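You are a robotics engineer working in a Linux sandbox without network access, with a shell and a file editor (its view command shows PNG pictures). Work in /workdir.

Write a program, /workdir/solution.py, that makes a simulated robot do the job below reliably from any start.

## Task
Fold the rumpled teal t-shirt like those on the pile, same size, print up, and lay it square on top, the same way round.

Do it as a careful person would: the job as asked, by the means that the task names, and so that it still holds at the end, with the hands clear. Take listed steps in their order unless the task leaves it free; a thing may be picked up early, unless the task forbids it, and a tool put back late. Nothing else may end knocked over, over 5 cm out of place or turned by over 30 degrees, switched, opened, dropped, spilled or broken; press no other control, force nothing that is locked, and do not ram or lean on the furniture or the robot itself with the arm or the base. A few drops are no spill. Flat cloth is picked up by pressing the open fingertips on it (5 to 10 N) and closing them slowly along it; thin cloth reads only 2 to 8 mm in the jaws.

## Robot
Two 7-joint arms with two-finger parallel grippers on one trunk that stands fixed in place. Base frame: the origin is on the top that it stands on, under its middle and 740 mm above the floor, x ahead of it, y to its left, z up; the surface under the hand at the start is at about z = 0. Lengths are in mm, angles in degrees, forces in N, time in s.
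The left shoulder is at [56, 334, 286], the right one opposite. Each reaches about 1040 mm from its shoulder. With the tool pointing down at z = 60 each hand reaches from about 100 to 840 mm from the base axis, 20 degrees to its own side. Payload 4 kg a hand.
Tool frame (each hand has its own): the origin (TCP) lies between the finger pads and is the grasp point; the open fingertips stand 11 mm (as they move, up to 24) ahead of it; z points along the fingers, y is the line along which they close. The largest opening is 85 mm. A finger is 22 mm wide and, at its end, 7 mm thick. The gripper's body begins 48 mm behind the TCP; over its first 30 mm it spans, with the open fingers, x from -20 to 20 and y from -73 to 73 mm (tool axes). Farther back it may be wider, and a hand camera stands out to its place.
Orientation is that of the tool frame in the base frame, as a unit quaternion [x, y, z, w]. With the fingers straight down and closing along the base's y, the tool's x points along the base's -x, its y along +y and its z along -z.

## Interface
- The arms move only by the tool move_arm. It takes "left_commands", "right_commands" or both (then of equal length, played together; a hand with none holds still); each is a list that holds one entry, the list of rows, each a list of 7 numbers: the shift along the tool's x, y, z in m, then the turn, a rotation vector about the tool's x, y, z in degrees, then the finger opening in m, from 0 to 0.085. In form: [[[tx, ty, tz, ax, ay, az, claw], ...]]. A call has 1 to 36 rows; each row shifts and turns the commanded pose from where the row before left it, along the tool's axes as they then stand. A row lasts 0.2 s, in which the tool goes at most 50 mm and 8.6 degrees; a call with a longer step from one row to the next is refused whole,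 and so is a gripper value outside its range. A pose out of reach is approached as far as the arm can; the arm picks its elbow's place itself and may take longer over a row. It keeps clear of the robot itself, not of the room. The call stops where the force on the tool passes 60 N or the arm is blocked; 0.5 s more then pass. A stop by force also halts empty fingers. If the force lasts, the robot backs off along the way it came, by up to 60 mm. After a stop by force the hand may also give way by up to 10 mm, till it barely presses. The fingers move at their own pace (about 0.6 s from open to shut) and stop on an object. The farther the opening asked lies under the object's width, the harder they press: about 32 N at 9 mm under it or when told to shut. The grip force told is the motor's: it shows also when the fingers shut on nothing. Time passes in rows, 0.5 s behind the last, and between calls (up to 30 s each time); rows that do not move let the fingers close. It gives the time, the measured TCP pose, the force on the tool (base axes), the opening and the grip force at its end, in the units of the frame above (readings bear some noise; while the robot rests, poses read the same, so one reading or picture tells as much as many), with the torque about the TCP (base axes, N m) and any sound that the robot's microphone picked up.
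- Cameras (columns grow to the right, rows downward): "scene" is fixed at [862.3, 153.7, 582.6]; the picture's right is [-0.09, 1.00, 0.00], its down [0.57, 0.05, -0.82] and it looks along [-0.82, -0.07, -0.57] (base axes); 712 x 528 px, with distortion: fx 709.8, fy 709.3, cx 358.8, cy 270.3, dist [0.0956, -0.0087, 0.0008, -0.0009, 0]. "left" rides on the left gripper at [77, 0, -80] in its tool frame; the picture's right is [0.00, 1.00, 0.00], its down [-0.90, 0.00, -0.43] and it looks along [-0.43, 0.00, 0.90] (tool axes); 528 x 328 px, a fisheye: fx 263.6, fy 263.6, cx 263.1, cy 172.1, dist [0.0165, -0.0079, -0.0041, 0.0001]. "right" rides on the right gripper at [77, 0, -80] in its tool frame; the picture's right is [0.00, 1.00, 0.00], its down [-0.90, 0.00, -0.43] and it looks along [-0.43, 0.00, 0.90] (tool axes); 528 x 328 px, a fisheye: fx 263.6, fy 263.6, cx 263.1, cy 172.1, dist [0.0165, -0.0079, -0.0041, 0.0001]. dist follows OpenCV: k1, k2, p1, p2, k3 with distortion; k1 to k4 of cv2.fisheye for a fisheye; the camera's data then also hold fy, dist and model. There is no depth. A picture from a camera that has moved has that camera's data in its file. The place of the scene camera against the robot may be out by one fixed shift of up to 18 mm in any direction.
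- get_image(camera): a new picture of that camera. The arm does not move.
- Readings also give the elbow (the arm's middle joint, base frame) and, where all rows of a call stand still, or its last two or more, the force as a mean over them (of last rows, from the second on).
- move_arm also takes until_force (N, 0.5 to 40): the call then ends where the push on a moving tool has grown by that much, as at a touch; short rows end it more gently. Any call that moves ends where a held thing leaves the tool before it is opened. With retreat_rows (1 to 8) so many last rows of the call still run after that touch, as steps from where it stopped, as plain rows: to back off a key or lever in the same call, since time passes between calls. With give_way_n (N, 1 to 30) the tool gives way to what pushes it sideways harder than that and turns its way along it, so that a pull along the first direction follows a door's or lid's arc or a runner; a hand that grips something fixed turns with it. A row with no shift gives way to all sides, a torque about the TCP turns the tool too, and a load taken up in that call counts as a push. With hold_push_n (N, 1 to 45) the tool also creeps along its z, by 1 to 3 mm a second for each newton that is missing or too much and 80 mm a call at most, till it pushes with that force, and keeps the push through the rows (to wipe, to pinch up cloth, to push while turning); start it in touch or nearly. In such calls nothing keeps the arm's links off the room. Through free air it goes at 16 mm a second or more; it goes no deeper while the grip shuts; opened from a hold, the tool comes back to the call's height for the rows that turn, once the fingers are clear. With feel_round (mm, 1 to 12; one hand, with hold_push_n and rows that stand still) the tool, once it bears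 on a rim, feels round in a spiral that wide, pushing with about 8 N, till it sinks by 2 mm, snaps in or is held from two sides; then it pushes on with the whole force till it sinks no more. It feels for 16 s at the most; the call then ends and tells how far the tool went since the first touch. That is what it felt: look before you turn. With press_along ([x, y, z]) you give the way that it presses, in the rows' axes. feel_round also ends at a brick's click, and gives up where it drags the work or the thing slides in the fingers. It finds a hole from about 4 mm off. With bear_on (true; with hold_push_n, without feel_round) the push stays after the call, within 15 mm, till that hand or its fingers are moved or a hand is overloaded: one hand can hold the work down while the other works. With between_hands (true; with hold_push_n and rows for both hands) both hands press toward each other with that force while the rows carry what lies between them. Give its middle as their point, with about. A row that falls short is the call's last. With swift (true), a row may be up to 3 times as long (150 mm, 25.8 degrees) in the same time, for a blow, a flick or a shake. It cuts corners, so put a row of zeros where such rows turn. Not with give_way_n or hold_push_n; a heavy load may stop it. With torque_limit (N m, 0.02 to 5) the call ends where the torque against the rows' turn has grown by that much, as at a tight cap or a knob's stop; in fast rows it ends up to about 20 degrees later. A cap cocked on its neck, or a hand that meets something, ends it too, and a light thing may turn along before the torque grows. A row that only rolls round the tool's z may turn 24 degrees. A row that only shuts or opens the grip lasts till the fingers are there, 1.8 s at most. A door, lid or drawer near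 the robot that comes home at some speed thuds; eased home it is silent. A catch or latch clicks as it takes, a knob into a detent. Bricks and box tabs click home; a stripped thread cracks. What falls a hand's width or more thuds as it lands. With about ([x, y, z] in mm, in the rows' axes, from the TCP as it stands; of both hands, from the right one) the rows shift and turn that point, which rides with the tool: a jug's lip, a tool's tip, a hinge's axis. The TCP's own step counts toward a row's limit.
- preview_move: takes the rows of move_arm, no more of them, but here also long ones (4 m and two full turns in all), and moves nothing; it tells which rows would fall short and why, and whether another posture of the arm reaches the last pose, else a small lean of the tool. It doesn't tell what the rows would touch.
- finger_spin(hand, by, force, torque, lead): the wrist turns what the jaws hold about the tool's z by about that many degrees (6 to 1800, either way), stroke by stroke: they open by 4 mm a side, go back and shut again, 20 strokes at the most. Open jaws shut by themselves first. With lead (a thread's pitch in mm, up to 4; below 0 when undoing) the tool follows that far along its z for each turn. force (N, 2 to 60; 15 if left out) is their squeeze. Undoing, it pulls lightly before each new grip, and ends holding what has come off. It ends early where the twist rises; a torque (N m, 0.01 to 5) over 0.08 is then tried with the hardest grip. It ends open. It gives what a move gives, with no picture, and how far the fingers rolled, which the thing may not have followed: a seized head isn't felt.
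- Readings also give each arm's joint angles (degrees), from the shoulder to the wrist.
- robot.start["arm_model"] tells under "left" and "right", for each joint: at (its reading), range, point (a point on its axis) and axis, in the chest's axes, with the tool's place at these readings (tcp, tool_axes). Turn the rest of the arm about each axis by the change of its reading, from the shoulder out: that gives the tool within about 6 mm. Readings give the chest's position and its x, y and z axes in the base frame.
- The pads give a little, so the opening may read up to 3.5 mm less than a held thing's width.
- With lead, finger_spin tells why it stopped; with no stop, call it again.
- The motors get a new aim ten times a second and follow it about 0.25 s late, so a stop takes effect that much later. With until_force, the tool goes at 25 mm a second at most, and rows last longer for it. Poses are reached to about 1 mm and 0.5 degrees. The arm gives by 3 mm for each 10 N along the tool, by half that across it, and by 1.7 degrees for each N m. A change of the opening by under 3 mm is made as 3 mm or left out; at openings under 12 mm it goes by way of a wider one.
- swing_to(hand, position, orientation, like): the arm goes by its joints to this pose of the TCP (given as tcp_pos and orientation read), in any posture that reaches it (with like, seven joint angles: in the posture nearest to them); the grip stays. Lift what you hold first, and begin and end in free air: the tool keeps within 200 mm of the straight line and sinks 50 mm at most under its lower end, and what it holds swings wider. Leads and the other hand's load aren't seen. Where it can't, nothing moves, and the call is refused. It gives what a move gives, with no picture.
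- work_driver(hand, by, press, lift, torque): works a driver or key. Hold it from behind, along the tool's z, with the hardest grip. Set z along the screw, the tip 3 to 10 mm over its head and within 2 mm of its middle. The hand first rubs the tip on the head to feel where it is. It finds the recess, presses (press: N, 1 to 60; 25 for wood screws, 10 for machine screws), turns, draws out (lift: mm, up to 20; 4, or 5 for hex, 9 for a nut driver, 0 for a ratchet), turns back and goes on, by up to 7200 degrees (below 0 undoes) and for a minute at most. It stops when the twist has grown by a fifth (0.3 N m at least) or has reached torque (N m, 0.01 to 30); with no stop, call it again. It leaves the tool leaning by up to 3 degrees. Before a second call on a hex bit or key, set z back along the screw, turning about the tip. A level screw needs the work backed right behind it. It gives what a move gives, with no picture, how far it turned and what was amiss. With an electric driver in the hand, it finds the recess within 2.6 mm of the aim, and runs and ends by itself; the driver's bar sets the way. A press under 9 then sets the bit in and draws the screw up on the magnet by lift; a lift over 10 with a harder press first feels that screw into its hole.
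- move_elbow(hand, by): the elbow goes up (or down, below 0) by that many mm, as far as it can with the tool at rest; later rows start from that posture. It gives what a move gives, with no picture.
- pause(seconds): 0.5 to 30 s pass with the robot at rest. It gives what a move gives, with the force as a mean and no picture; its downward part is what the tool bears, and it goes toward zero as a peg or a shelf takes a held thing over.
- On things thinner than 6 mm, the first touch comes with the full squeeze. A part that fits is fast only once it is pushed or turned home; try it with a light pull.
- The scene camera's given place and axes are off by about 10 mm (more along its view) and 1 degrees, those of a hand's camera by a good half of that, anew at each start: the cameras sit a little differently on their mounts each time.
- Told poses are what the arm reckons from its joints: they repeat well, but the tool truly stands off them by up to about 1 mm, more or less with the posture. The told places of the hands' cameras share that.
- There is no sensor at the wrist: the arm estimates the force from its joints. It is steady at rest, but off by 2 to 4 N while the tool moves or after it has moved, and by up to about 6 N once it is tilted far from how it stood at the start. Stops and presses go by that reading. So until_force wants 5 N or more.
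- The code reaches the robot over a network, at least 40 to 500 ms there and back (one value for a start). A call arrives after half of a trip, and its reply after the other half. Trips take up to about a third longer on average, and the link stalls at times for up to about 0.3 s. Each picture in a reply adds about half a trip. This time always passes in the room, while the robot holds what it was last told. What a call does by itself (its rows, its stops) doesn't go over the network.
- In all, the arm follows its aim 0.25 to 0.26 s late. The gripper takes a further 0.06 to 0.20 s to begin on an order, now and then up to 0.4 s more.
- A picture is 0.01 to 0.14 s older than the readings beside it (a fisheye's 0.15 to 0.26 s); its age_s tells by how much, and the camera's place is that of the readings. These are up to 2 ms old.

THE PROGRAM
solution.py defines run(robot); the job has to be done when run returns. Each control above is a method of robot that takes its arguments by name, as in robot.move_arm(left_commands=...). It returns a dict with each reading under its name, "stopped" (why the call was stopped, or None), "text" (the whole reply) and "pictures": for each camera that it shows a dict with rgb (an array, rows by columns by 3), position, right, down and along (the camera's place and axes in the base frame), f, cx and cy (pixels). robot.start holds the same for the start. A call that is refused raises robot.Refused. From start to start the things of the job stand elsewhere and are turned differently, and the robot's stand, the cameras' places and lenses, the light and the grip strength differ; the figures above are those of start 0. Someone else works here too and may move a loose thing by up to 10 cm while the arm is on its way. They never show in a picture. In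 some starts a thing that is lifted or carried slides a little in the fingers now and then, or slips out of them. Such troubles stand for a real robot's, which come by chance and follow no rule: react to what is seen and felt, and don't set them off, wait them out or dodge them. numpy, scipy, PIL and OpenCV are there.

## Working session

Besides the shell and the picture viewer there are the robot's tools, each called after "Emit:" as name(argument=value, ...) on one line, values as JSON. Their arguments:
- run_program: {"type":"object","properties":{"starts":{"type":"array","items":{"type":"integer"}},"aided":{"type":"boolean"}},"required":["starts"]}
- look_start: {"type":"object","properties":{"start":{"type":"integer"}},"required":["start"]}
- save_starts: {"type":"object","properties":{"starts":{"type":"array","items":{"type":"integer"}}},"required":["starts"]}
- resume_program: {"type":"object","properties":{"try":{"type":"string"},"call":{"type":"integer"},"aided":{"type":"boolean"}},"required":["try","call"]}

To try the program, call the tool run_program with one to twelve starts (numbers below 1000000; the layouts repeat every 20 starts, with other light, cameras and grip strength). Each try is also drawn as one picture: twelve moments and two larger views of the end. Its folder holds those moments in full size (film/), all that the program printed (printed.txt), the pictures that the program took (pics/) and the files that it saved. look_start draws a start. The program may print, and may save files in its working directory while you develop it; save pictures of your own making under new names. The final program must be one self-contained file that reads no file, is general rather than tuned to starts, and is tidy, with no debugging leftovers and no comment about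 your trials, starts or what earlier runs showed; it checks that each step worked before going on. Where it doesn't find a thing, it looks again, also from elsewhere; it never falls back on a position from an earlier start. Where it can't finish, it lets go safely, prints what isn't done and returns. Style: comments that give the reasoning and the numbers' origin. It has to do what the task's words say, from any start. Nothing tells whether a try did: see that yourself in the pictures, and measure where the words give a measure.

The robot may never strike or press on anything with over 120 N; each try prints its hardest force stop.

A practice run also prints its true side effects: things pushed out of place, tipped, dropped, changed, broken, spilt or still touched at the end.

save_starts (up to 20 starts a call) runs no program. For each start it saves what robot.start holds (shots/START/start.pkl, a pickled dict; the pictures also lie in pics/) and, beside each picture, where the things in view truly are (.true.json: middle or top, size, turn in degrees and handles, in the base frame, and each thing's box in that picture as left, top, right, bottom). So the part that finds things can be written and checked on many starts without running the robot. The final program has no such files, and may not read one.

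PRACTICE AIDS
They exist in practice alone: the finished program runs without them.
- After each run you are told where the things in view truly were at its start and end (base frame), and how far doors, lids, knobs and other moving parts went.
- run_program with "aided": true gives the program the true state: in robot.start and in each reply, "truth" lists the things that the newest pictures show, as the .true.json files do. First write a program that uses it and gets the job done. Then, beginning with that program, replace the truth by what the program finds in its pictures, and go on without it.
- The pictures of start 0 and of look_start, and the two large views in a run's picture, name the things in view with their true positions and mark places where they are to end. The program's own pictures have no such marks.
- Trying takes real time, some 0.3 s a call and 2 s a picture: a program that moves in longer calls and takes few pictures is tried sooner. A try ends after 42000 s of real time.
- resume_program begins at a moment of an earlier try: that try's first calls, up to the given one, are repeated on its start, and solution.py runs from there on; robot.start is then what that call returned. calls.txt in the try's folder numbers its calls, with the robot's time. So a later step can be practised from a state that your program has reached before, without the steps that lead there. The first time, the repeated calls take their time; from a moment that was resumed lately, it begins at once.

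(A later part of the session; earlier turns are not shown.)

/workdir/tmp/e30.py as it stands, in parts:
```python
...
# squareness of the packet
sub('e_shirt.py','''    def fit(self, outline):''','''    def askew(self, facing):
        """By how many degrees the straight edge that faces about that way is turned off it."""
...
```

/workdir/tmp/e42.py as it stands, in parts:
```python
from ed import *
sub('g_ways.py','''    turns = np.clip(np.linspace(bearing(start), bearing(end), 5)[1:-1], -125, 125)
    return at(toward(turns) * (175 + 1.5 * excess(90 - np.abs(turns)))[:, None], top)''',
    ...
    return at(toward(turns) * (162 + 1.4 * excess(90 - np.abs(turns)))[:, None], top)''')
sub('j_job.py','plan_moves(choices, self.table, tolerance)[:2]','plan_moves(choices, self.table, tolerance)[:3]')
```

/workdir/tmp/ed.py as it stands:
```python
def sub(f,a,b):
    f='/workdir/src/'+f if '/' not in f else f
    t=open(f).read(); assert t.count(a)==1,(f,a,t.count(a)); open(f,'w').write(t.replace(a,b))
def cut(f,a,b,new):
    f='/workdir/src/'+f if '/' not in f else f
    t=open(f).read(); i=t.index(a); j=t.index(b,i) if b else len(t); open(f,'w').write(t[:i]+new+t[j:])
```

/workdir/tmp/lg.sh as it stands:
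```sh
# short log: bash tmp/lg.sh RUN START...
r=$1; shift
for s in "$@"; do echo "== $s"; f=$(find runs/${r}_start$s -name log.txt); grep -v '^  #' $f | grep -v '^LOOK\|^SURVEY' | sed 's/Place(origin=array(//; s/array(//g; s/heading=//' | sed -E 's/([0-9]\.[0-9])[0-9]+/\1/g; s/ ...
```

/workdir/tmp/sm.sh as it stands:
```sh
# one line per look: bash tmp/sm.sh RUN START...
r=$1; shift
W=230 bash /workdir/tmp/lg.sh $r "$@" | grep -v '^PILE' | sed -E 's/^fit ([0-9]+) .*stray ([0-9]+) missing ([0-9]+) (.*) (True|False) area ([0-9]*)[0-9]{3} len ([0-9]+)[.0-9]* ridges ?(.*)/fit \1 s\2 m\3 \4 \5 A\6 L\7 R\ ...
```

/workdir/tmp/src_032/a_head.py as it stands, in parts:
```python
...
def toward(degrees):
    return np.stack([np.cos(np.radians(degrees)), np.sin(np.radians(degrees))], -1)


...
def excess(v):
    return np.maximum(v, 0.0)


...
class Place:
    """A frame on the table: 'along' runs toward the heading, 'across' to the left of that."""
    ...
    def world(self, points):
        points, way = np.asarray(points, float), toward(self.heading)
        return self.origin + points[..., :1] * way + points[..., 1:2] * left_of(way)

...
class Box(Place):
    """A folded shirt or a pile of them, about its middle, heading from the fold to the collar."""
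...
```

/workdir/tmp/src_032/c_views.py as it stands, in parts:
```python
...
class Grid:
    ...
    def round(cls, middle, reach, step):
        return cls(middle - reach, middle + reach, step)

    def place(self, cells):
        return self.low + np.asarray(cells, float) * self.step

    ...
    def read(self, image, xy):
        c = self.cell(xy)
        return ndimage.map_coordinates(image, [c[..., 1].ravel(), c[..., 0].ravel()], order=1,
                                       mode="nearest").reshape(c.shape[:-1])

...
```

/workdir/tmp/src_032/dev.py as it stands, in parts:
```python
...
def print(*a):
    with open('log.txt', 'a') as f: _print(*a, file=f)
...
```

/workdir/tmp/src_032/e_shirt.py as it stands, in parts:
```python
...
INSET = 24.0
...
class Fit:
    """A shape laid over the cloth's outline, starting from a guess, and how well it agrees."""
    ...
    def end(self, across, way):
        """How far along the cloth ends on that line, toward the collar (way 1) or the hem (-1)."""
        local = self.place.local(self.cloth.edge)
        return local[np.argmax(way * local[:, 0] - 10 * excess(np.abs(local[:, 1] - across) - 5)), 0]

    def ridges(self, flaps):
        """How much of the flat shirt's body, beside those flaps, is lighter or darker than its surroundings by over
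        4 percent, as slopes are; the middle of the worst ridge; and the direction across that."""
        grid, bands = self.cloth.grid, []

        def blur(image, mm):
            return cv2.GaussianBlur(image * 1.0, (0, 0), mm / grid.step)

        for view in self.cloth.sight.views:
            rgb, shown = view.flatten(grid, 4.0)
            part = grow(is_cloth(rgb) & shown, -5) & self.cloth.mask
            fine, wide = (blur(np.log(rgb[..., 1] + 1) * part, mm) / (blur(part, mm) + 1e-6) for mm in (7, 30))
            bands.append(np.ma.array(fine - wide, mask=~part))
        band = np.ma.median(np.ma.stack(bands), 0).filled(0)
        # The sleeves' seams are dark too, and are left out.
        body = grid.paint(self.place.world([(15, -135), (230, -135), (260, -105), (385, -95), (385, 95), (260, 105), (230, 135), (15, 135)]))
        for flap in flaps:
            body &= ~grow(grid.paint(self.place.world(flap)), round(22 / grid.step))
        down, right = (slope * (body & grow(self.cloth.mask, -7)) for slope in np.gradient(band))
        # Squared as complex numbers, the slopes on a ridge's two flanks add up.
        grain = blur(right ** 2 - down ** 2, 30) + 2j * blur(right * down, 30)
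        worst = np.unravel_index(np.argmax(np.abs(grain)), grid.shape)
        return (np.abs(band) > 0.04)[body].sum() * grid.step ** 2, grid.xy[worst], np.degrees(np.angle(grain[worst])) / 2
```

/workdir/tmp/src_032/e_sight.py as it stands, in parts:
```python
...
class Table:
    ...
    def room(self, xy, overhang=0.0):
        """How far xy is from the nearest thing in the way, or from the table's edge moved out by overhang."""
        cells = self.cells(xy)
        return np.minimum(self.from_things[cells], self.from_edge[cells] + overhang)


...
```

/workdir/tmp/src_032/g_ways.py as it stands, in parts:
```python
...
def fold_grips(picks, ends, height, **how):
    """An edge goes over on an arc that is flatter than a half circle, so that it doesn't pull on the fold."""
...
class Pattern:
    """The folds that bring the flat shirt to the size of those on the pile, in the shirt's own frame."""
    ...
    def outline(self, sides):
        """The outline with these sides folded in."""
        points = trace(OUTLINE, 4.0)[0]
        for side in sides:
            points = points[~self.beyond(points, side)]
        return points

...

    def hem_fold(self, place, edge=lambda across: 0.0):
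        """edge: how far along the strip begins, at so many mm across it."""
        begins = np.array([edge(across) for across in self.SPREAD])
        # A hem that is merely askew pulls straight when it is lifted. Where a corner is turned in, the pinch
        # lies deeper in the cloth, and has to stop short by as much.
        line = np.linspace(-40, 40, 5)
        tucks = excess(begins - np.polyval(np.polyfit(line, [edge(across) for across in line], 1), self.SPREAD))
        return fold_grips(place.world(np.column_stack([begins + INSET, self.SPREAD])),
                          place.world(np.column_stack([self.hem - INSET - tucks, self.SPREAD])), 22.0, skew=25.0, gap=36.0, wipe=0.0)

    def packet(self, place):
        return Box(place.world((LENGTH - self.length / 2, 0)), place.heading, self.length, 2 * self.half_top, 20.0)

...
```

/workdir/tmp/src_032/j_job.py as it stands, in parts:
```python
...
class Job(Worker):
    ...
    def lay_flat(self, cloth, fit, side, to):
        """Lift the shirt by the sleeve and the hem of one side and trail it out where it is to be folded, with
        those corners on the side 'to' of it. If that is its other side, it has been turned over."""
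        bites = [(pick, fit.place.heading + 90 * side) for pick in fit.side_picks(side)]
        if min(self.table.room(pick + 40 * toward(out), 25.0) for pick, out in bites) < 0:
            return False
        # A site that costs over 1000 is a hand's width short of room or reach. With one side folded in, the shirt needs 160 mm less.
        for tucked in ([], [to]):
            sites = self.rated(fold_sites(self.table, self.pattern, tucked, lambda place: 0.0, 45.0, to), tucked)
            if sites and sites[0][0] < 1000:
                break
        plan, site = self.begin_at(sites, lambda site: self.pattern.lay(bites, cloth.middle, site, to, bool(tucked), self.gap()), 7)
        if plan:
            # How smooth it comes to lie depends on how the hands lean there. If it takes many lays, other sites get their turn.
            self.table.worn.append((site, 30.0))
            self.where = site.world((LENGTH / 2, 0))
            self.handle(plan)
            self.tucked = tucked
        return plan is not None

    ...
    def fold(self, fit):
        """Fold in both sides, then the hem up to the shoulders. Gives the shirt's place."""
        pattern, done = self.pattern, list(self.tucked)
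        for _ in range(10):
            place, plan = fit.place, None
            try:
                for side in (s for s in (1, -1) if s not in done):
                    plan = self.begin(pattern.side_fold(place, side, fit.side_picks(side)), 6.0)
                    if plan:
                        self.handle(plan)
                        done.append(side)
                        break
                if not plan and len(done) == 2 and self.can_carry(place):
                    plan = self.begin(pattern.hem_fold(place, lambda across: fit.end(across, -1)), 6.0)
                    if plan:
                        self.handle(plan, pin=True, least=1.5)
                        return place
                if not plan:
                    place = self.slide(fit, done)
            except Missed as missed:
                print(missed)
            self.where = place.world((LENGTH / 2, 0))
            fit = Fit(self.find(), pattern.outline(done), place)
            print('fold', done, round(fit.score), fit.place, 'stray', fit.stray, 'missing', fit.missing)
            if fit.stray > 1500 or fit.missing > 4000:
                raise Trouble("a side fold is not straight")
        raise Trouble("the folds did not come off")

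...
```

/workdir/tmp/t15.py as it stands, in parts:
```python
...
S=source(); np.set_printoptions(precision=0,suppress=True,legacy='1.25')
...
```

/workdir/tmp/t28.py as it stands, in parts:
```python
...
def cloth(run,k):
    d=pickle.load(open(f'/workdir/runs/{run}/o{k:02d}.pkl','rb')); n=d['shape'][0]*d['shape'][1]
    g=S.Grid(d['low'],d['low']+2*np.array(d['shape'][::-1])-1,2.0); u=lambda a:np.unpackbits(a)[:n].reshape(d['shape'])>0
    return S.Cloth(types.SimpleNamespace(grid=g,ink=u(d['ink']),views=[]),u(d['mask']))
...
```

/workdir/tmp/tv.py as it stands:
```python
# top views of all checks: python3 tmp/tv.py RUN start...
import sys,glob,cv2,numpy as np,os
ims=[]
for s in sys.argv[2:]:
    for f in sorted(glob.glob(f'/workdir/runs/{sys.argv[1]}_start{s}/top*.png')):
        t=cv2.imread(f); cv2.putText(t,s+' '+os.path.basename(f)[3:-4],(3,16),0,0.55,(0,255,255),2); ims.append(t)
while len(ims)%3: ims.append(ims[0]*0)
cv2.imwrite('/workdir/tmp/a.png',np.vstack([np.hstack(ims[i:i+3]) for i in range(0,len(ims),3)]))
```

View /workdir/tmp/a.png

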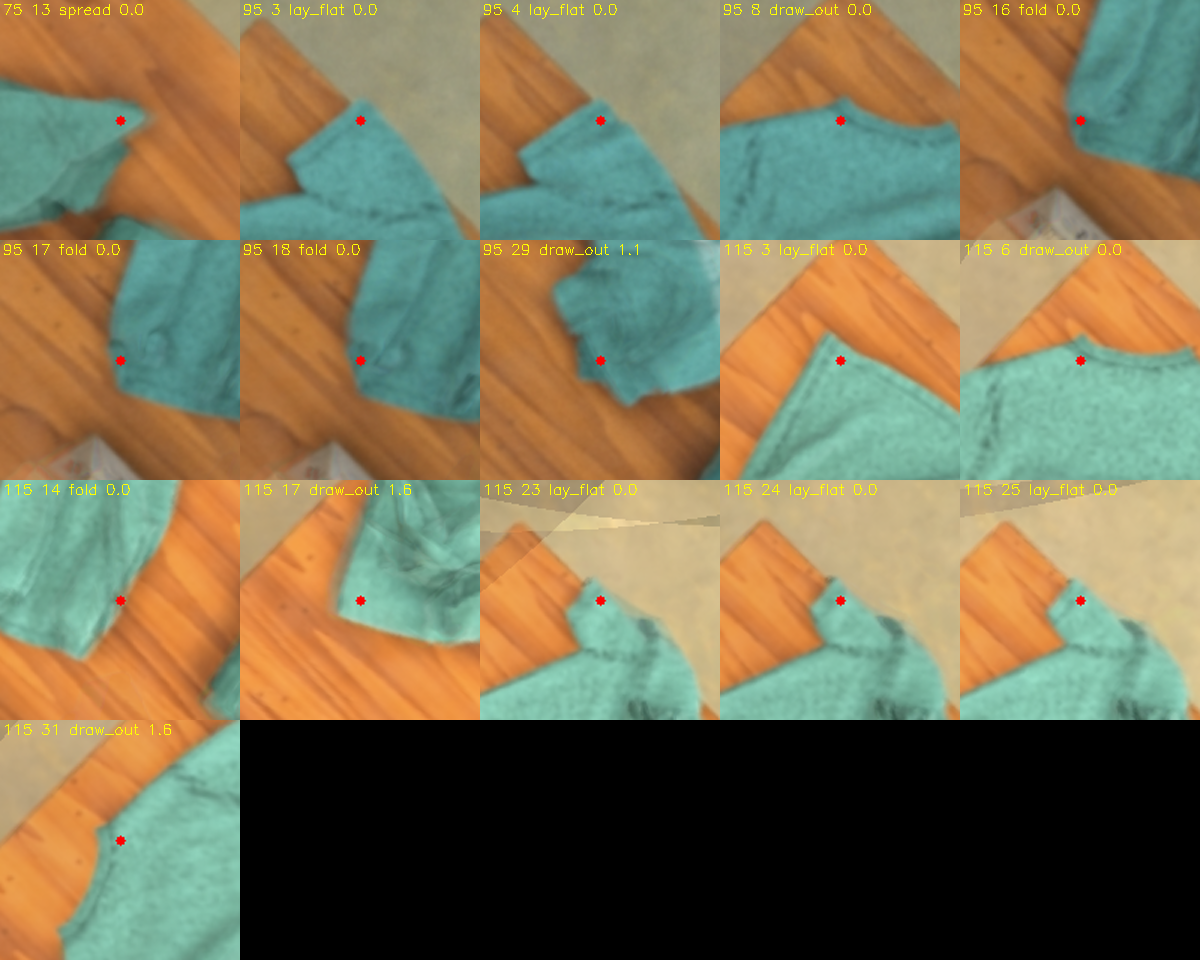

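```bash
cd /workdir/tmp && export OMP_NUM_THREADS=1 && cat > e43.py <<'E'
from ed import *
sub('e_shirt.py','''    def ridges(self, flaps):''','''    def span(self, along):
        """From where to where across the cloth goes on that line."""
        local = self.place.local(self.cloth.edge)
        off = 10 * excess(np.abs(local[:, 0] - along) - 5)
        return np.array([local[np.argmax(way * local[:, 1] - off), 1] for way in (-1, 1)])

    def ridges(self, flaps):''')
cut('g_ways.py','''    def hem_fold(self''','''    def packet(self''','''    def hem_fold(self, place, fit=None):
        """fit: the strip as it is seen; without it, as it should be."""
        spread, begins, tucks = self.SPREAD, np.zeros(2), 0.0
        if fit is not None:
            line = np.linspace(-40, 40, 5)
            edge = np.polyfit(line, [fit.end(across, -1) for across in line], 1)
            # A finger that stands half off the strip's side gathers nothing.
            spread = np.clip(spread, *fit.span(edge[1] + INSET) + (16, -16))
            begins = np.array([fit.end(across, -1) for across in spread])
            # A hem that is merely askew pulls straight when it is lifted. Where a corner is turned in, the pinch
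            # lies deeper in the cloth, and has to stop short by as much.
            tucks = excess(begins - np.polyval(edge, spread))
        return fold_grips(place.world(np.column_stack([begins + INSET, spread])),
                          place.world(np.column_stack([np.full(2, self.hem - INSET) - tucks, spread])), 22.0, skew=25.0, gap=36.0, wipe=0.0)

''')
sub('j_job.py','pattern.hem_fold(place, lambda across: fit.end(across, -1))','pattern.hem_fold(place, fit)')
sub('j_job.py','''        if min(self.table.room(pick + 40 * toward(out), 25.0) for pick, out in bites) < 0:''','''        # At the table's very edge a pinch is worth one attempt.
        if min(self.table.room(pick + 40 * toward(out), 0.0 if self.misses else 25.0) for pick, out in bites) < 0:''')
E
python e43.py && cat > t43.py <<'E'
import sys,re,glob,ast; sys.path.insert(0,'/workdir/tmp')
from t28 import *
P=S.Pattern(S.Box(np.zeros(2),0,223.,185.,56.))
for f in sorted(glob.glob('/workdir/runs/02[68]_*/log.txt')):
    run=f.split('/')[-2]; look=0; out=''; L=open(f).read().split('\n')
    for i,l in enumerate(L):
        if l.startswith('LOOK'): look=int(l.split()[1])
        m=re.match(r'fold \[-?1, -?1\] \d+ Place\(origin=array\(\[ *(\S+), +(\S+?) *\]\), heading=(\S+)\)',l)
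        if m:
            fit=S.Fit(cloth(run,look),P.outline([1,-1]),S.Place(np.array([float(m[1]),float(m[2])]),float(m[3])))
            g=list(P.hem_fold(fit.place,fit)[0].values()); out+=' '+str(np.round([fit.place.local(x.way[0]) for x in g]).astype(int).tolist()).replace(' ','')
    if out: print(run[4:],out[:200])
E
python t43.py
```

```text
start43  [[17,67],[22,-67]]
start45  [[21,66],[16,-66]]
start46  [[20,67],[24,-67]]
start47  [[22,67],[18,-67]]
start48  [[17,66],[21,-67]]
start49  [[18,67],[21,-67]] [[30,64],[23,-64]]
start52  [[19,67],[13,-67]]
start54  [[28,52],[29,-63]]
start56  [[11,67],[23,-67]]
start62  [[17,67],[22,-67]] [[15,66],[26,-67]] [[18,67],[20,-67]] [[15,67],[31,-57]] [[10,65],[31,-60]]
start102  [[17,66],[21,-67]]
start115  [[35,67],[25,-38]]
start57  [[15,67],[22,-66]]
start58  [[14,63],[21,-64]] [[17,66],[20,-62]] [[16,65],[21,-64]] [[18,64],[24,-65]] [[16,65],[21,-63]] [[17,63],[19,-62]] [[19,64],[24,-63]] [[19,67],[21,-65]] [[16,63],[23,-67]] [[17,67],[25,-67]] [[19,67],
start61  [[20,64],[28,-67]]
start65  [[17,65],[20,-65]]
start73  [[20,67],[25,-67]] [[20,67],[25,-67]]
start75  [[25,36],[19,-64]]
start78  [[21,67],[16,-67]] [[20,67],[17,-67]] [[23,67],[21,-67]] [[22,67],[22,-67]] [[25,64],[18,-65]] [[22,67],[19,-67]] [[21,67],[21,-67]] [[22,67],[19,-67]] [[18,67],[20,-67]] [[19,67],[13,-67]] [[20,67],
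start82  [[20,67],[20,-67]] [[20,67],[31,-67]] [[19,67],[28,-67]]
start95  [[20,66],[25,-64]] [[23,63],[31,-66]] [[26,63],[35,-66]] [[25,62],[33,-66]] [[25,61],[31,-67]]
start98  [[18,67],[23,-67]] [[16,67],[24,-67]] [[16,67],[26,-67]] [[15,67],[24,-67]] [[20,64],[21,-67]] [[23,61],[20,-67]] [[16,62],[23,-67]] [[20,58],[28,-67]] [[26,67],[21,-67]] [[14,65],[30,-57]] [[25,67],
```

```bash
cd /workdir/tmp && export OMP_NUM_THREADS=1 && cat > e44.py <<'E'
from ed import *
sub('g_ways.py','''            spread = np.clip(spread, *fit.span(edge[1] + INSET) + (16, -16))
''','''            spread = spread + np.clip(np.clip(spread, *fit.span(edge[1] + INSET) + (18, -18)) - spread, -12, 12)
''')
E
python e44.py && python t43.py | cut -c1-120 | tail -12; cd .. && bash tmp/mk.sh dev/hook.py && cp -r src tmp/src_033
```

```text
start102  [[17,64],[21,-67]]
start115  [[35,66],[47,-55]]
start57  [[15,66],[22,-64]]
start58  [[14,61],[21,-62]] [[17,64],[20,-60]] [[16,63],[21,-62]] [[18,62],[24,-63]] [[16,63],[21,-61]] [[17,61],[19,-60
start61  [[20,62],[28,-67]]
start65  [[17,63],[20,-63]]
start73  [[20,67],[25,-67]] [[20,67],[25,-67]]
start75  [[49,55],[19,-62]]
start78  [[21,65],[16,-66]] [[20,65],[17,-67]] [[23,65],[21,-67]] [[22,65],[22,-67]] [[25,62],[18,-63]] [[22,67],[19,-65
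start82  [[20,67],[20,-67]] [[20,67],[31,-67]] [[19,67],[28,-67]]
start95  [[18,64],[25,-62]] [[21,61],[31,-64]] [[24,61],[34,-64]] [[24,60],[32,-64]] [[23,59],[31,-67]]
start98  [[18,67],[23,-67]] [[16,67],[24,-67]] [[16,67],[26,-67]] [[15,67],[24,-67]] [[20,62],[21,-67]] [[23,59],[20,-67
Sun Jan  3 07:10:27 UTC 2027
```

Emit:
run_program(starts=[38,58,78,98,95,115,59,60,63,64,66,67], aided=true)

```text
start 38: the program ran to its end; ended at 2365 s after 828 calls; force stops 0; side effects: none; picture: runs/033_start38/film.png
truly, at the start (base frame, mm): toddler t-shirt middle [210.0, 70.0, 26.0], its own corners (two of the hem, then the upper outer ends) [[191.0, 70.0, 1.0], [243.0, 29.0, 1.0], [276.0, 3.0, 5.0], [122.0, 116.0, 1.0]], the middle of its top edge [251.0, -37.0, 1.0], 24% lying open
truly, at the end (base frame, mm): toddler t-shirt middle [365.0, -113.0, 10.0], its own corners (two of the hem, then the upper outer ends) [[449.0, -332.0, 2.0], [434.0, -133.0, 6.0], [149.0, 57.0, 5.0], [511.0, -207.0, 3.0]], the middle of its top edge [303.0, -69.0, 5.0], 50% lying open

start 58: the program ran to its end; ended at 804 s after 281 calls; force stops 0; side effects: none; picture: runs/033_start58/film.png
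truly, at the start (base frame, mm): toddler t-shirt middle [210.0, 70.0, 26.0], its own corners (two of the hem, then the upper outer ends) [[191.0, 70.0, 1.0], [243.0, 29.0, 1.0], [276.0, 3.0, 5.0], [122.0, 116.0, 1.0]], the middle of its top edge [251.0, -37.0, 1.0], 24% lying open
truly, at the end (base frame, mm): toddler t-shirt middle [-77.0, 200.0, 75.0], its own corners (two of the hem, then the upper outer ends) [[-57.0, 111.0, 71.0], [-142.0, 141.0, 70.0], [-79.0, 148.0, 77.0], [-130.0, 160.0, 72.0]], the middle of its top edge [-140.0, 90.0, 62.0], 30% lying open

start 78: the program ran to its end; ended at 1520 s after 524 calls; force stops 0; side effects: none; picture: runs/033_start78/film.png
truly, at the start (base frame, mm): toddler t-shirt middle [210.0, 70.0, 26.0], its own corners (two of the hem, then the upper outer ends) [[191.0, 70.0, 1.0], [243.0, 29.0, 1.0], [276.0, 3.0, 5.0], [122.0, 116.0, 1.0]], the middle of its top edge [251.0, -37.0, 1.0], 24% lying open
truly, at the end (base frame, mm): toddler t-shirt middle [-74.0, 211.0, 75.0], its own corners (two of the hem, then the upper outer ends) [[-88.0, 118.0, 67.0], [-141.0, 154.0, 68.0], [-41.0, 148.0, 80.0], [-135.0, 194.0, 81.0]], the middle of its top edge [-137.0, 109.0, 64.0], 28% lying open; folded toddler t-shirt middle [-87.0, 193.0, 52.0], turned 152.0 degrees; folded toddler t-shirt middle [-94.0, 184.0, 31.0], turned 153.0 degrees; folded toddler t-shirt middle [-85.0, 185.0, 10.0], turned 150.0 degrees

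start 98: the program ran to its end; ended at 728 s after 241 calls; force stops 0; side effects: none; picture: runs/033_start98/film.png
truly, at the start (base frame, mm): toddler t-shirt middle [210.0, 70.0, 26.0], its own corners (two of the hem, then the upper outer ends) [[191.0, 70.0, 1.0], [243.0, 29.0, 1.0], [276.0, 3.0, 5.0], [122.0, 116.0, 1.0]], the middle of its top edge [251.0, -37.0, 1.0], 24% lying open
truly, at the end (base frame, mm): toddler t-shirt middle [-71.0, 205.0, 74.0], its own corners (two of the hem, then the upper outer ends) [[-42.0, 95.0, 67.0], [-169.0, 152.0, 72.0], [-59.0, 141.0, 77.0], [-116.0, 205.0, 68.0]], the middle of its top edge [-143.0, 110.0, 64.0], 29% lying open

start 95: the program ran to its end; ended at 2145 s after 732 calls; force stops 0; side effects: none; picture: runs/033_start95/film.png
truly, at the start (base frame, mm): toddler t-shirt middle [168.0, -49.0, 26.0], its own corners (two of the hem, then the upper outer ends) [[160.0, -32.0, 1.0], [144.0, -97.0, 1.0], [135.0, -138.0, 5.0], [171.0, 50.0, 1.0]], the middle of its top edge [89.0, -133.0, 1.0], 24% lying open; folded toddler t-shirt middle [273.0, 188.0, 52.0], turned 58.0 degrees; folded toddler t-shirt middle [262.0, 193.0, 31.0], turned 59.0 degrees; folded toddler t-shirt middle [263.0, 184.0, 10.0], turned 56.0 degrees
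truly, at the end (base frame, mm): toddler t-shirt middle [503.0, 336.0, 6.0], its own corners (two of the hem, then the upper outer ends) [[568.0, 418.0, 13.0], [279.0, 453.0, 13.0], [584.0, 557.0, 3.0], [551.0, 75.0, 13.0]], the middle of its top edge [666.0, 308.0, 2.0], 66% lying open; size sign middle [191.0, 545.0, 45.0], turned 45.0 degrees

start 115: the program ran to its end; ended at 2069 s after 714 calls; force stops 0; side effects: none; picture: runs/033_start115/film.png
truly, at the start (base frame, mm): toddler t-shirt middle [168.0, -49.0, 26.0], its own corners (two of the hem, then the upper outer ends) [[160.0, -32.0, 1.0], [144.0, -97.0, 1.0], [135.0, -138.0, 5.0], [171.0, 50.0, 1.0]], the middle of its top edge [89.0, -133.0, 1.0], 24% lying open; folded toddler t-shirt middle [273.0, 188.0, 52.0], turned 58.0 degrees; folded toddler t-shirt middle [262.0, 193.0, 31.0], turned 59.0 degrees; folded toddler t-shirt middle [263.0, 184.0, 10.0], turned 56.0 degrees
truly, at the end (base frame, mm): toddler t-shirt middle [483.0, 383.0, 7.0], its own corners (two of the hem, then the upper outer ends) [[232.0, 355.0, 2.0], [338.0, 501.0, 16.0], [584.0, 311.0, 13.0], [480.0, 165.0, 1.0]], the middle of its top edge [660.0, 337.0, 2.0], 67% lying open; size sign middle [191.0, 545.0, 45.0], turned 45.0 degrees

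start 59: the program ran to its end; ended at 570 s after 212 calls; force stops 0; side effects: none; picture: runs/033_start59/film.png
truly, at the start (base frame, mm): toddler t-shirt middle [367.0, 44.0, 26.0], its own corners (two of the hem, then the upper outer ends) [[364.0, 62.0, 1.0], [332.0, 3.0, 1.0], [312.0, -34.0, 5.0], [396.0, 138.0, 1.0]], the middle of its top edge [269.0, -16.0, 1.0], 23% lying open; folded toddler t-shirt middle [643.0, 330.0, 52.0], turned 66.0 degrees; folded toddler t-shirt middle [636.0, 337.0, 31.0], turned 67.0 degrees; folded toddler t-shirt middle [638.0, 329.0, 10.0], turned 64.0 degrees
truly, at the end (base frame, mm): toddler t-shirt middle [658.0, 325.0, 74.0], its own corners (two of the hem, then the upper outer ends) [[553.0, 308.0, 70.0], [602.0, 391.0, 70.0], [597.0, 297.0, 81.0], [643.0, 392.0, 74.0]], the middle of its top edge [549.0, 382.0, 64.0], 29% lying open

start 60: the program ran to its end; ended at 844 s after 295 calls; force stops 0; side effects: none; picture: runs/033_start60/film.png
truly, at the start (base frame, mm): toddler t-shirt middle [400.0, 119.0, 26.0], its own corners (two of the hem, then the upper outer ends) [[383.0, 126.0, 1.0], [413.0, 67.0, 1.0], [432.0, 29.0, 5.0], [339.0, 196.0, 1.0]], the middle of its top edge [393.0, 4.0, 1.0], 24% lying open; folded toddler t-shirt middle [341.0, 417.0, 52.0], turned 77.0 degrees; folded toddler t-shirt middle [332.0, 427.0, 31.0], turned 78.0 degrees; folded toddler t-shirt middle [337.0, 419.0, 10.0], turned 76.0 degrees
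truly, at the end (base frame, mm): toddler t-shirt middle [354.0, 411.0, 77.0], its own corners (two of the hem, then the upper outer ends) [[285.0, 382.0, 75.0], [270.0, 487.0, 71.0], [294.0, 396.0, 85.0], [338.0, 472.0, 82.0]], the middle of its top edge [231.0, 438.0, 64.0], 29% lying open; size sign middle [-50.0, 520.0, 45.0], turned 90.0 degrees

start 63: the program ran to its end; ended at 693 s after 231 calls; force stops 0; side effects: none; picture: runs/033_start63/film.png
truly, at the start (base frame, mm): toddler t-shirt middle [290.0, -35.0, 26.0], its own corners (two of the hem, then the upper outer ends) [[286.0, -17.0, 1.0], [257.0, -77.0, 1.0], [240.0, -116.0, 5.0], [313.0, 61.0, 1.0]], the middle of its top edge [195.0, -100.0, 1.0], 23% lying open; folded toddler t-shirt middle [600.0, 193.0, 52.0], turned 43.0 degrees; folded toddler t-shirt middle [594.0, 203.0, 31.0], turned 45.0 degrees; folded toddler t-shirt middle [596.0, 196.0, 10.0], turned 42.0 degrees
truly, at the end (base frame, mm): toddler t-shirt middle [603.0, 182.0, 76.0], its own corners (two of the hem, then the upper outer ends) [[534.0, 215.0, 67.0], [588.0, 271.0, 71.0], [527.0, 185.0, 84.0], [616.0, 251.0, 77.0]], the middle of its top edge [514.0, 268.0, 63.0], 28% lying open; size sign middle [332.0, 545.0, 45.0], turned 45.0 degrees

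start 64: the program ran to its end; ended at 527 s after 184 calls; force stops 0; side effects: none; picture: runs/033_start64/film.png
truly, at the start (base frame, mm): toddler t-shirt middle [385.0, -39.0, 26.0], its own corners (two of the hem, then the upper outer ends) [[375.0, -23.0, 1.0], [367.0, -89.0, 1.0], [363.0, -131.0, 5.0], [376.0, 60.0, 1.0]], the middle of its top edge [316.0, -131.0, 1.0], 24% lying open; folded toddler t-shirt middle [607.0, 280.0, 52.0], turned 29.0 degrees; folded toddler t-shirt middle [607.0, 292.0, 31.0], turned 30.0 degrees; folded toddler t-shirt middle [604.0, 282.0, 10.0], turned 28.0 degrees
truly, at the end (base frame, mm): toddler t-shirt middle [613.0, 274.0, 74.0], its own corners (two of the hem, then the upper outer ends) [[534.0, 318.0, 71.0], [605.0, 359.0, 68.0], [540.0, 292.0, 89.0], [644.0, 337.0, 79.0]], the middle of its top edge [562.0, 388.0, 61.0], 29% lying open; size sign middle [403.0, 615.0, 45.0], turned 45.0 degrees

start 66: the program ran to its end; ended at 1145 s after 375 calls; force stops 0; side effects: none; picture: runs/033_start66/film.png
truly, at the start (base frame, mm): toddler t-shirt middle [340.0, -6.0, 26.0], its own corners (two of the hem, then the upper outer ends) [[339.0, 13.0, 1.0], [301.0, -42.0, 1.0], [278.0, -77.0, 5.0], [378.0, 86.0, 1.0]], the middle of its top edge [237.0, -55.0, 1.0], 24% lying open; folded toddler t-shirt middle [545.0, 284.0, 52.0], turned 46.0 degrees; folded toddler t-shirt middle [536.0, 293.0, 31.0], turned 48.0 degrees; folded toddler t-shirt middle [540.0, 285.0, 10.0], turned 45.0 degrees; size sign middle [367.0, 651.0, 45.0], turned 45.0 degrees
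truly, at the end (base frame, mm): toddler t-shirt middle [554.0, 278.0, 76.0], its own corners (two of the hem, then the upper outer ends) [[474.0, 318.0, 66.0], [523.0, 383.0, 68.0], [489.0, 264.0, 84.0], [582.0, 342.0, 72.0]], the middle of its top edge [475.0, 371.0, 64.0], 27% lying open; size sign middle [367.0, 651.0, 45.0], turned 45.0 degrees

start 67: the program ran to its end; ended at 906 s after 319 calls; force stops 0; side effects: none; picture: runs/033_start67/film.png
truly, at the start (base frame, mm): toddler t-shirt middle [423.0, 83.0, 26.0], its own corners (two of the hem, then the upper outer ends) [[415.0, 100.0, 1.0], [399.0, 35.0, 1.0], [390.0, -6.0, 5.0], [427.0, 182.0, 1.0]], the middle of its top edge [344.0, 0.0, 1.0], 24% lying open; folded toddler t-shirt middle [646.0, 324.0, 52.0], turned 55.0 degrees; folded toddler t-shirt middle [634.0, 329.0, 31.0], turned 56.0 degrees; folded toddler t-shirt middle [635.0, 321.0, 10.0], turned 53.0 degrees
truly, at the end (base frame, mm): toddler t-shirt middle [655.0, 314.0, 75.0], its own corners (two of the hem, then the upper outer ends) [[559.0, 330.0, 69.0], [600.0, 392.0, 76.0], [591.0, 308.0, 85.0], [667.0, 373.0, 75.0]], the middle of its top edge [555.0, 372.0, 64.0], 28% lying open
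```

```bash
cd /workdir && export OMP_NUM_THREADS=1 && bash tmp/sm.sh 033 38 58 78 98 95 115 59 60 63 64 66 67 | cut -c1-2000; python tmp/tv.py 033 38 58 78 98 95 115 59 60 63 64 66 67
```

```text
== 38 f271 >draw_out@40 f315 >spread@58 f450 >draw_out@76 f351 >spread@94 f440 >draw_out@112 f350 >spread@130 f566 >lay_flat@148 f582 >draw_out@166 f360 >spread@184 f664 >lay_flat@202 f858 >lay_flat@220 fit 921 s12 m6896 R3176 >lay_flat@238 fit 1261 s512 m0 R4 >fold@256 fold[1] 1175 s 124 m0 >fold@273 fold[1,-1] 1044 s 4 m0 >fold@293 packet 216x175 skew -0.4 -0.8 >stack@321 CHECK 88 0.9 [ 0.6 9.9 12.1 -0. ] 0.8 2.6 [-31.3 2.9] T [[74,55],[81,-54],[39,55],[23,-50]] 101 the shirt does not lie square on the pile the shirt is not to be seen on the table ref >take_off@424 f322 >draw_out@442 f271 >spread@460 f725 >lay_flat@478 fit 1347 s72 m0 R56 >fold@496 fold[1] 1200 s 128 m0 >fold@513 fold[1,-1] 923 s 8 m264 >fold@533 ref packet 223x173 skew -1.8 -1.2 >stack@562 ref CHECK 86 0.9 [ 5.3 13.5 20.3 -4.1] 0.8 3.9 [-33.7 8.9] T [[55,40],[69,-35],[29,57],[43,-35]] 97 the shirt does not lie square on the pile the shirt is not to be seen on the table ref >take_off@677 f303 >draw_out@695 f335 >spread@713 f491 >draw_out@731 f216 >spread@749 f396 >draw_out@767 f317 >spread@785 f626 >draw_out@803 CAPPED
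== 58 f271 >draw_out@40 f290 >spread@58 f792 >lay_flat@76 fit 1251 s548 m0 R12976 >stroke@94 fit 1275 s76 m0 R4208 >stroke@111 fit 1335 s544 m0 R3368 >stroke@128 fit 1227 s0 m172 R6076 >stroke@145 fit 1248 s0 m1668 R13688 >lay_flat@162 fit 1154 s380 m1684 R8252 >stroke@180 fit 1205 s648 m108 R1044 >fold@197 fold[1] 945 s 348 m1720 >fold@214 fold[1,-1] 952 s 0 m408 >fold@234 packet 222x186 skew 1.9 -0 >stack@262 CHECK 84 0.9 [ 8.1 9. 8.1 11.9] 0.8 0.8 [-16.8 1.5] T [[59,64],[73,-25],[37,27],[50,-24]] 101 The shirt lies folded on the pile.
== 78 ref f267 >draw_out@41 f298 >spread@59 f678 >lay_flat@77 fit 1277 s260 m0 R444 >fold@95 fold[1] 1158 s 36 m0 >fold@112 fold[1,-1] 1052 s 0 m0 >fold@132 packet 219x179 skew -1 -0.8 >stack@160 CHECK 90 0.9 [8.8 2.1 1.9 9.7] 0.8 -1.6 [-25.2 -5.6] T [[78,34],[78,-61],[55,16],[30,-40]] 95 the shirt does not lie square on the pile the shirt is not to be seen on the table ref >take_off@269 f263 >draw_out@287 f544 >spread@305 f734 >lay_flat@323 f662 >draw_out@341 f295 >spread@359 f839 >lay_flat@377 fit 1110 s0 m5964 R5392 >stroke@395 fit 1202 s0 m1704 R752 >lay_flat@412 fit 1243 s380 m12 R20 >fold@430 fold[1] 1160 s 172 m0 >fold@447 fold[1,-1] 1087 s 0 m0 >fold@467 packet 221x180 skew 1.3 -0.2 >stack@495 CHECK 88 0.9 [-0.3 2.2 13.7 0.9] 0.9 0.3 [-37.8 -3.9] T [[68,32],[61,-31],[20,60],[23,-45]] 95 The shirt lies folded on the pile. The hands are not parked: the left arm was stopped on its way
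== 98 f265 >draw_out@40 f274 >spread@58 f715 >lay_flat@76 fit 1166 s652 m0 R1680 >fold@94 fold[1] 723 s 232 m5684 a side fold is not straight f708 >lay_flat@121 fit 1031 s908 m2960 UP R3524 >lay_flat@139 fit 1324 s0 m0 R2580 >fold@157 fold[1] 1175 s 0 m0 >fold@174 fold[1,-1] 1033 s 0 m0 >fold@194 packet 215x187 skew -7.5 -3.2 >stack@222 CHECK 90 0.9 [ 1.7 9. 16.1 5.6] 0.8 -2 [-34. -10.4] T [[66,83],[76,-56],[34,46],[4,-34]] 102 The shirt lies folded on the pile.
== 95 f268 >draw_out@40 f371 >spread@58 f748 >lay_flat@76 a pinch came up short f696 >lay_flat@92 a pinch came up short f686 >lay_flat@108 a pinch came up short f670 >draw_out@124 f407 >spread@142 f713 >lay_flat@160 fit 889 s364 m292 R4148 >stroke@178 fit 873 s1168 m112 R2300 >slide@195 fold[1] 798 s 1692 m0 a side fold is not straight fit 803 s2952 m0 R1472 >draw_out@222 f419 >spread@240 f768 >draw_out@258 a pinch came up short f835 >draw_out@274 f274 >spread@292 f464 >draw_out@310 f404 >spread@328 f751 >draw_out@346 f257 >spread@364 f481 >draw_out@382 f381 >spread@400 f767 >lay_flat@418 f829 >draw_out@436 f351 >draw_out@454 f323 >spread@472 f434 ref >lay_flat@491 f449 >draw_out@509 a pinch came up short f439 >draw_out@525 f323 >spread@543 f413 >draw_out@561 f364 >spread@579 f715 >lay_flat@597 fit 713 s316 m5068 R >lay_flat@615 fit 986 s0 m4168 UP R3024 >lay_flat@633 fit 965 s28 m0 UP R1164 >draw_out@651 f359 >spread@669 f454 >draw_out@687 f194 >draw_out@705 f332 >spread@723 CAPPED
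== 115 f269 >draw_out@40 f284 >spread@58 f640 >lay_flat@76 fit 760 s0 m7460 R >stroke@94 fit 810 s0 m6624 R1708 >lay_flat@111 fit 881 s0 m3636 UP R10492 >lay_flat@129 fit 870 s0 m4896 R6048 >stroke@147 fit 817 s0 m4972 R2572 >stroke@164 fit 864 s0 m2756 R724 >lay_flat@181 fit 514 s0 m7028 R >lay_flat@199 fit 766 s0 m6784 R >lay_flat@217 fit 719 s0 m7848 R >lay_flat@235 fit 751 s0 m9756 R >lay_flat@253 f530 >lay_flat@271 f614 >draw_out@289 f359 >spread@307 f837 >draw_out@325 f370 >spread@343 f717 >draw_out@361 f338 >spread@379 f443 >draw_out@397 f261 >spread@415 f719 >draw_out@433 f459 >spread@451 f675 >lay_flat@469 fit 950 s0 m1584 R13592 >stroke@487 fit 808 s496 m1936 R4168 >stroke@504 fit 918 s296 m544 R4120 >slide@521 fold[1] 894 s 2516 m0 a side fold is not straight fit 892 s2456 m0 R3088 >draw_out@548 f156 >spread@566 f903 >lay_flat@584 fit 1055 s4 m816 R6696 >stroke@602 fit 868 s256 m2524 R3804 >stroke@619 fit 947 s0 m2712 R2552 >stroke@636 fit 846 s188 m2284 R1644 >draw_out@653 f311 >spread@671 f849 >lay_flat@689 fit 871 s0 m1424 R6260 >stroke@707 CAPPED
== 59 f266 >draw_out@40 f493 >spread@58 f861 >lay_flat@76 fit 1224 s352 m304 R4196 >stroke@94 fit 1256 s724 m0 R52 >fold@111 fold[1] 1112 s 328 m0 >fold@128 fold[1,-1] 953 s 4 m0 ref >fold@148 packet 225x189 skew 0.6 -0.8 >stack@176 a pinch came up short packet 220x190 skew -0.5 -0.6 >stack@192 CHECK 84 0.9 [5.5 1.4 6.1 5.3] 0.9 -0.8 [-27.3 -1.6] T [[75,55],[64,-40],[31,48],[27,-58]] 94 The shirt lies folded on the pile.
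== 60 f259 >draw_out@40 f284 >spread@58 f566 >draw_out@76 f368 >spread@94 f777 >lay_flat@112 the cloth slipped on the way f385 >draw_out@140 f349 >spread@158 f704 >lay_flat@176 fit 1229 s288 m36 R4392 >stroke@194 fit 1352 s8 m0 R1364 >fold@211 fold[1] 1131 s 80 m0 >fold@228 fold[1,-1] 1026 s 0 m0 >fold@248 packet 227x189 skew -5 -1.5 >stack@276 CHECK 90 0.9 [14.1 0.8 8.4 7. ] 0.8 -2.9 [-25.9 7.1] T [[48,45],[86,-54],[43,30],[16,-54]] 98 The shirt lies folded on the pile.
== 63 f264 >draw_out@40 f294 >spread@58 f806 >lay_flat@76 f777 >lay_flat@94 f890 >lay_flat@112 fit 1072 s0 m3564 R11584 >stroke@130 fit 1313 s260 m0 R2828 >fold@147 fold[1] 1245 s 0 m0 >fold@164 fold[1,-1] 1043 s 16 m0 >fold@184 packet 225x180 skew 1.5 1 >stack@212 CHECK 88 0.9 [ 8.7 7.3 1.2 -1.6] 0.9 1.2 [-12.7 10.3] T [[61,32],[64,-46],[44,57],[31,-53]] 96 The shirt lies folded on the pile.
== 64 f261 >draw_out@40 f373 >spread@58 f763 >lay_flat@76 fit 1269 s24 m0 R276 >fold@94 fold[1] 1157 s 0 m12 >fold@111 fold[1,-1] 1065 s 0 m0 ref >fold@135 packet 225x177 skew 2.2 0.5 >stack@163 CHECK 86 0.9 [ 7. -1.7 1.2 9.3] 0.9 -2.8 [-19.1 -7.3] T [[71,44],[72,-38],[45,52],[33,-61]] 95 The shirt lies folded on the pile.
== 66 f269 >draw_out@40 f267 >spread@58 f473 >draw_out@76 f375 >spread@94 f333 >lay_flat@112 f866 >draw_out@130 f350 >spread@148 f706 >draw_out@166 f293 >spread@184 f423 >draw_out@202 f253 >spread@220 f747 >lay_flat@238 fit 928 s0 m4908 R5508 >lay_flat@256 fit 1205 s356 m440 R5936 >stroke@274 fit 1275 s584 m0 R428 >fold@291 fold[1] 1198 s 0 m0 >fold@308 fold[1,-1] 1048 s 0 m0 >fold@328 packet 216x174 skew -2.7 -0.6 >stack@356 CHECK 90 0.9 [ 5.8 -1. 0.6 6.3] 0.9 -3.8 [-26.2 -1.3] T [[77,24],[86,-57],[29,52],[15,-68]] 98 The shirt lies folded on the pile.
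== 67 f264 >draw_out@40 f399 >spread@58 f518 >draw_out@76 f282 >spread@94 f650 >draw_out@112 f328 >spread@130 f762 >lay_flat@148 fit 1105 s56 m1468 R7644 >stroke@166 fit 1077 s76 m916 R6296 >stroke@183 fit 1093 s44 m1044 R5528 >lay_flat@200 fit 1258 s0 m816 R10124 >stroke@218 fit 1292 s0 m164 R1776 >fold@235 fold[1] 1120 s 0 m48 >fold@252 fold[1,-1] 1035 s 0 m0 >fold@272 packet 206x186 skew -4.5 -7.9 >stack@300 CHECK 86 0.9 [2.7 4. 4.5 1.6] 0.9 0.1 [-27.9 1.8] T [[77,43],[79,-32],[38,42],[13,-55]] 94 The shirt lies folded on the pile. 
```

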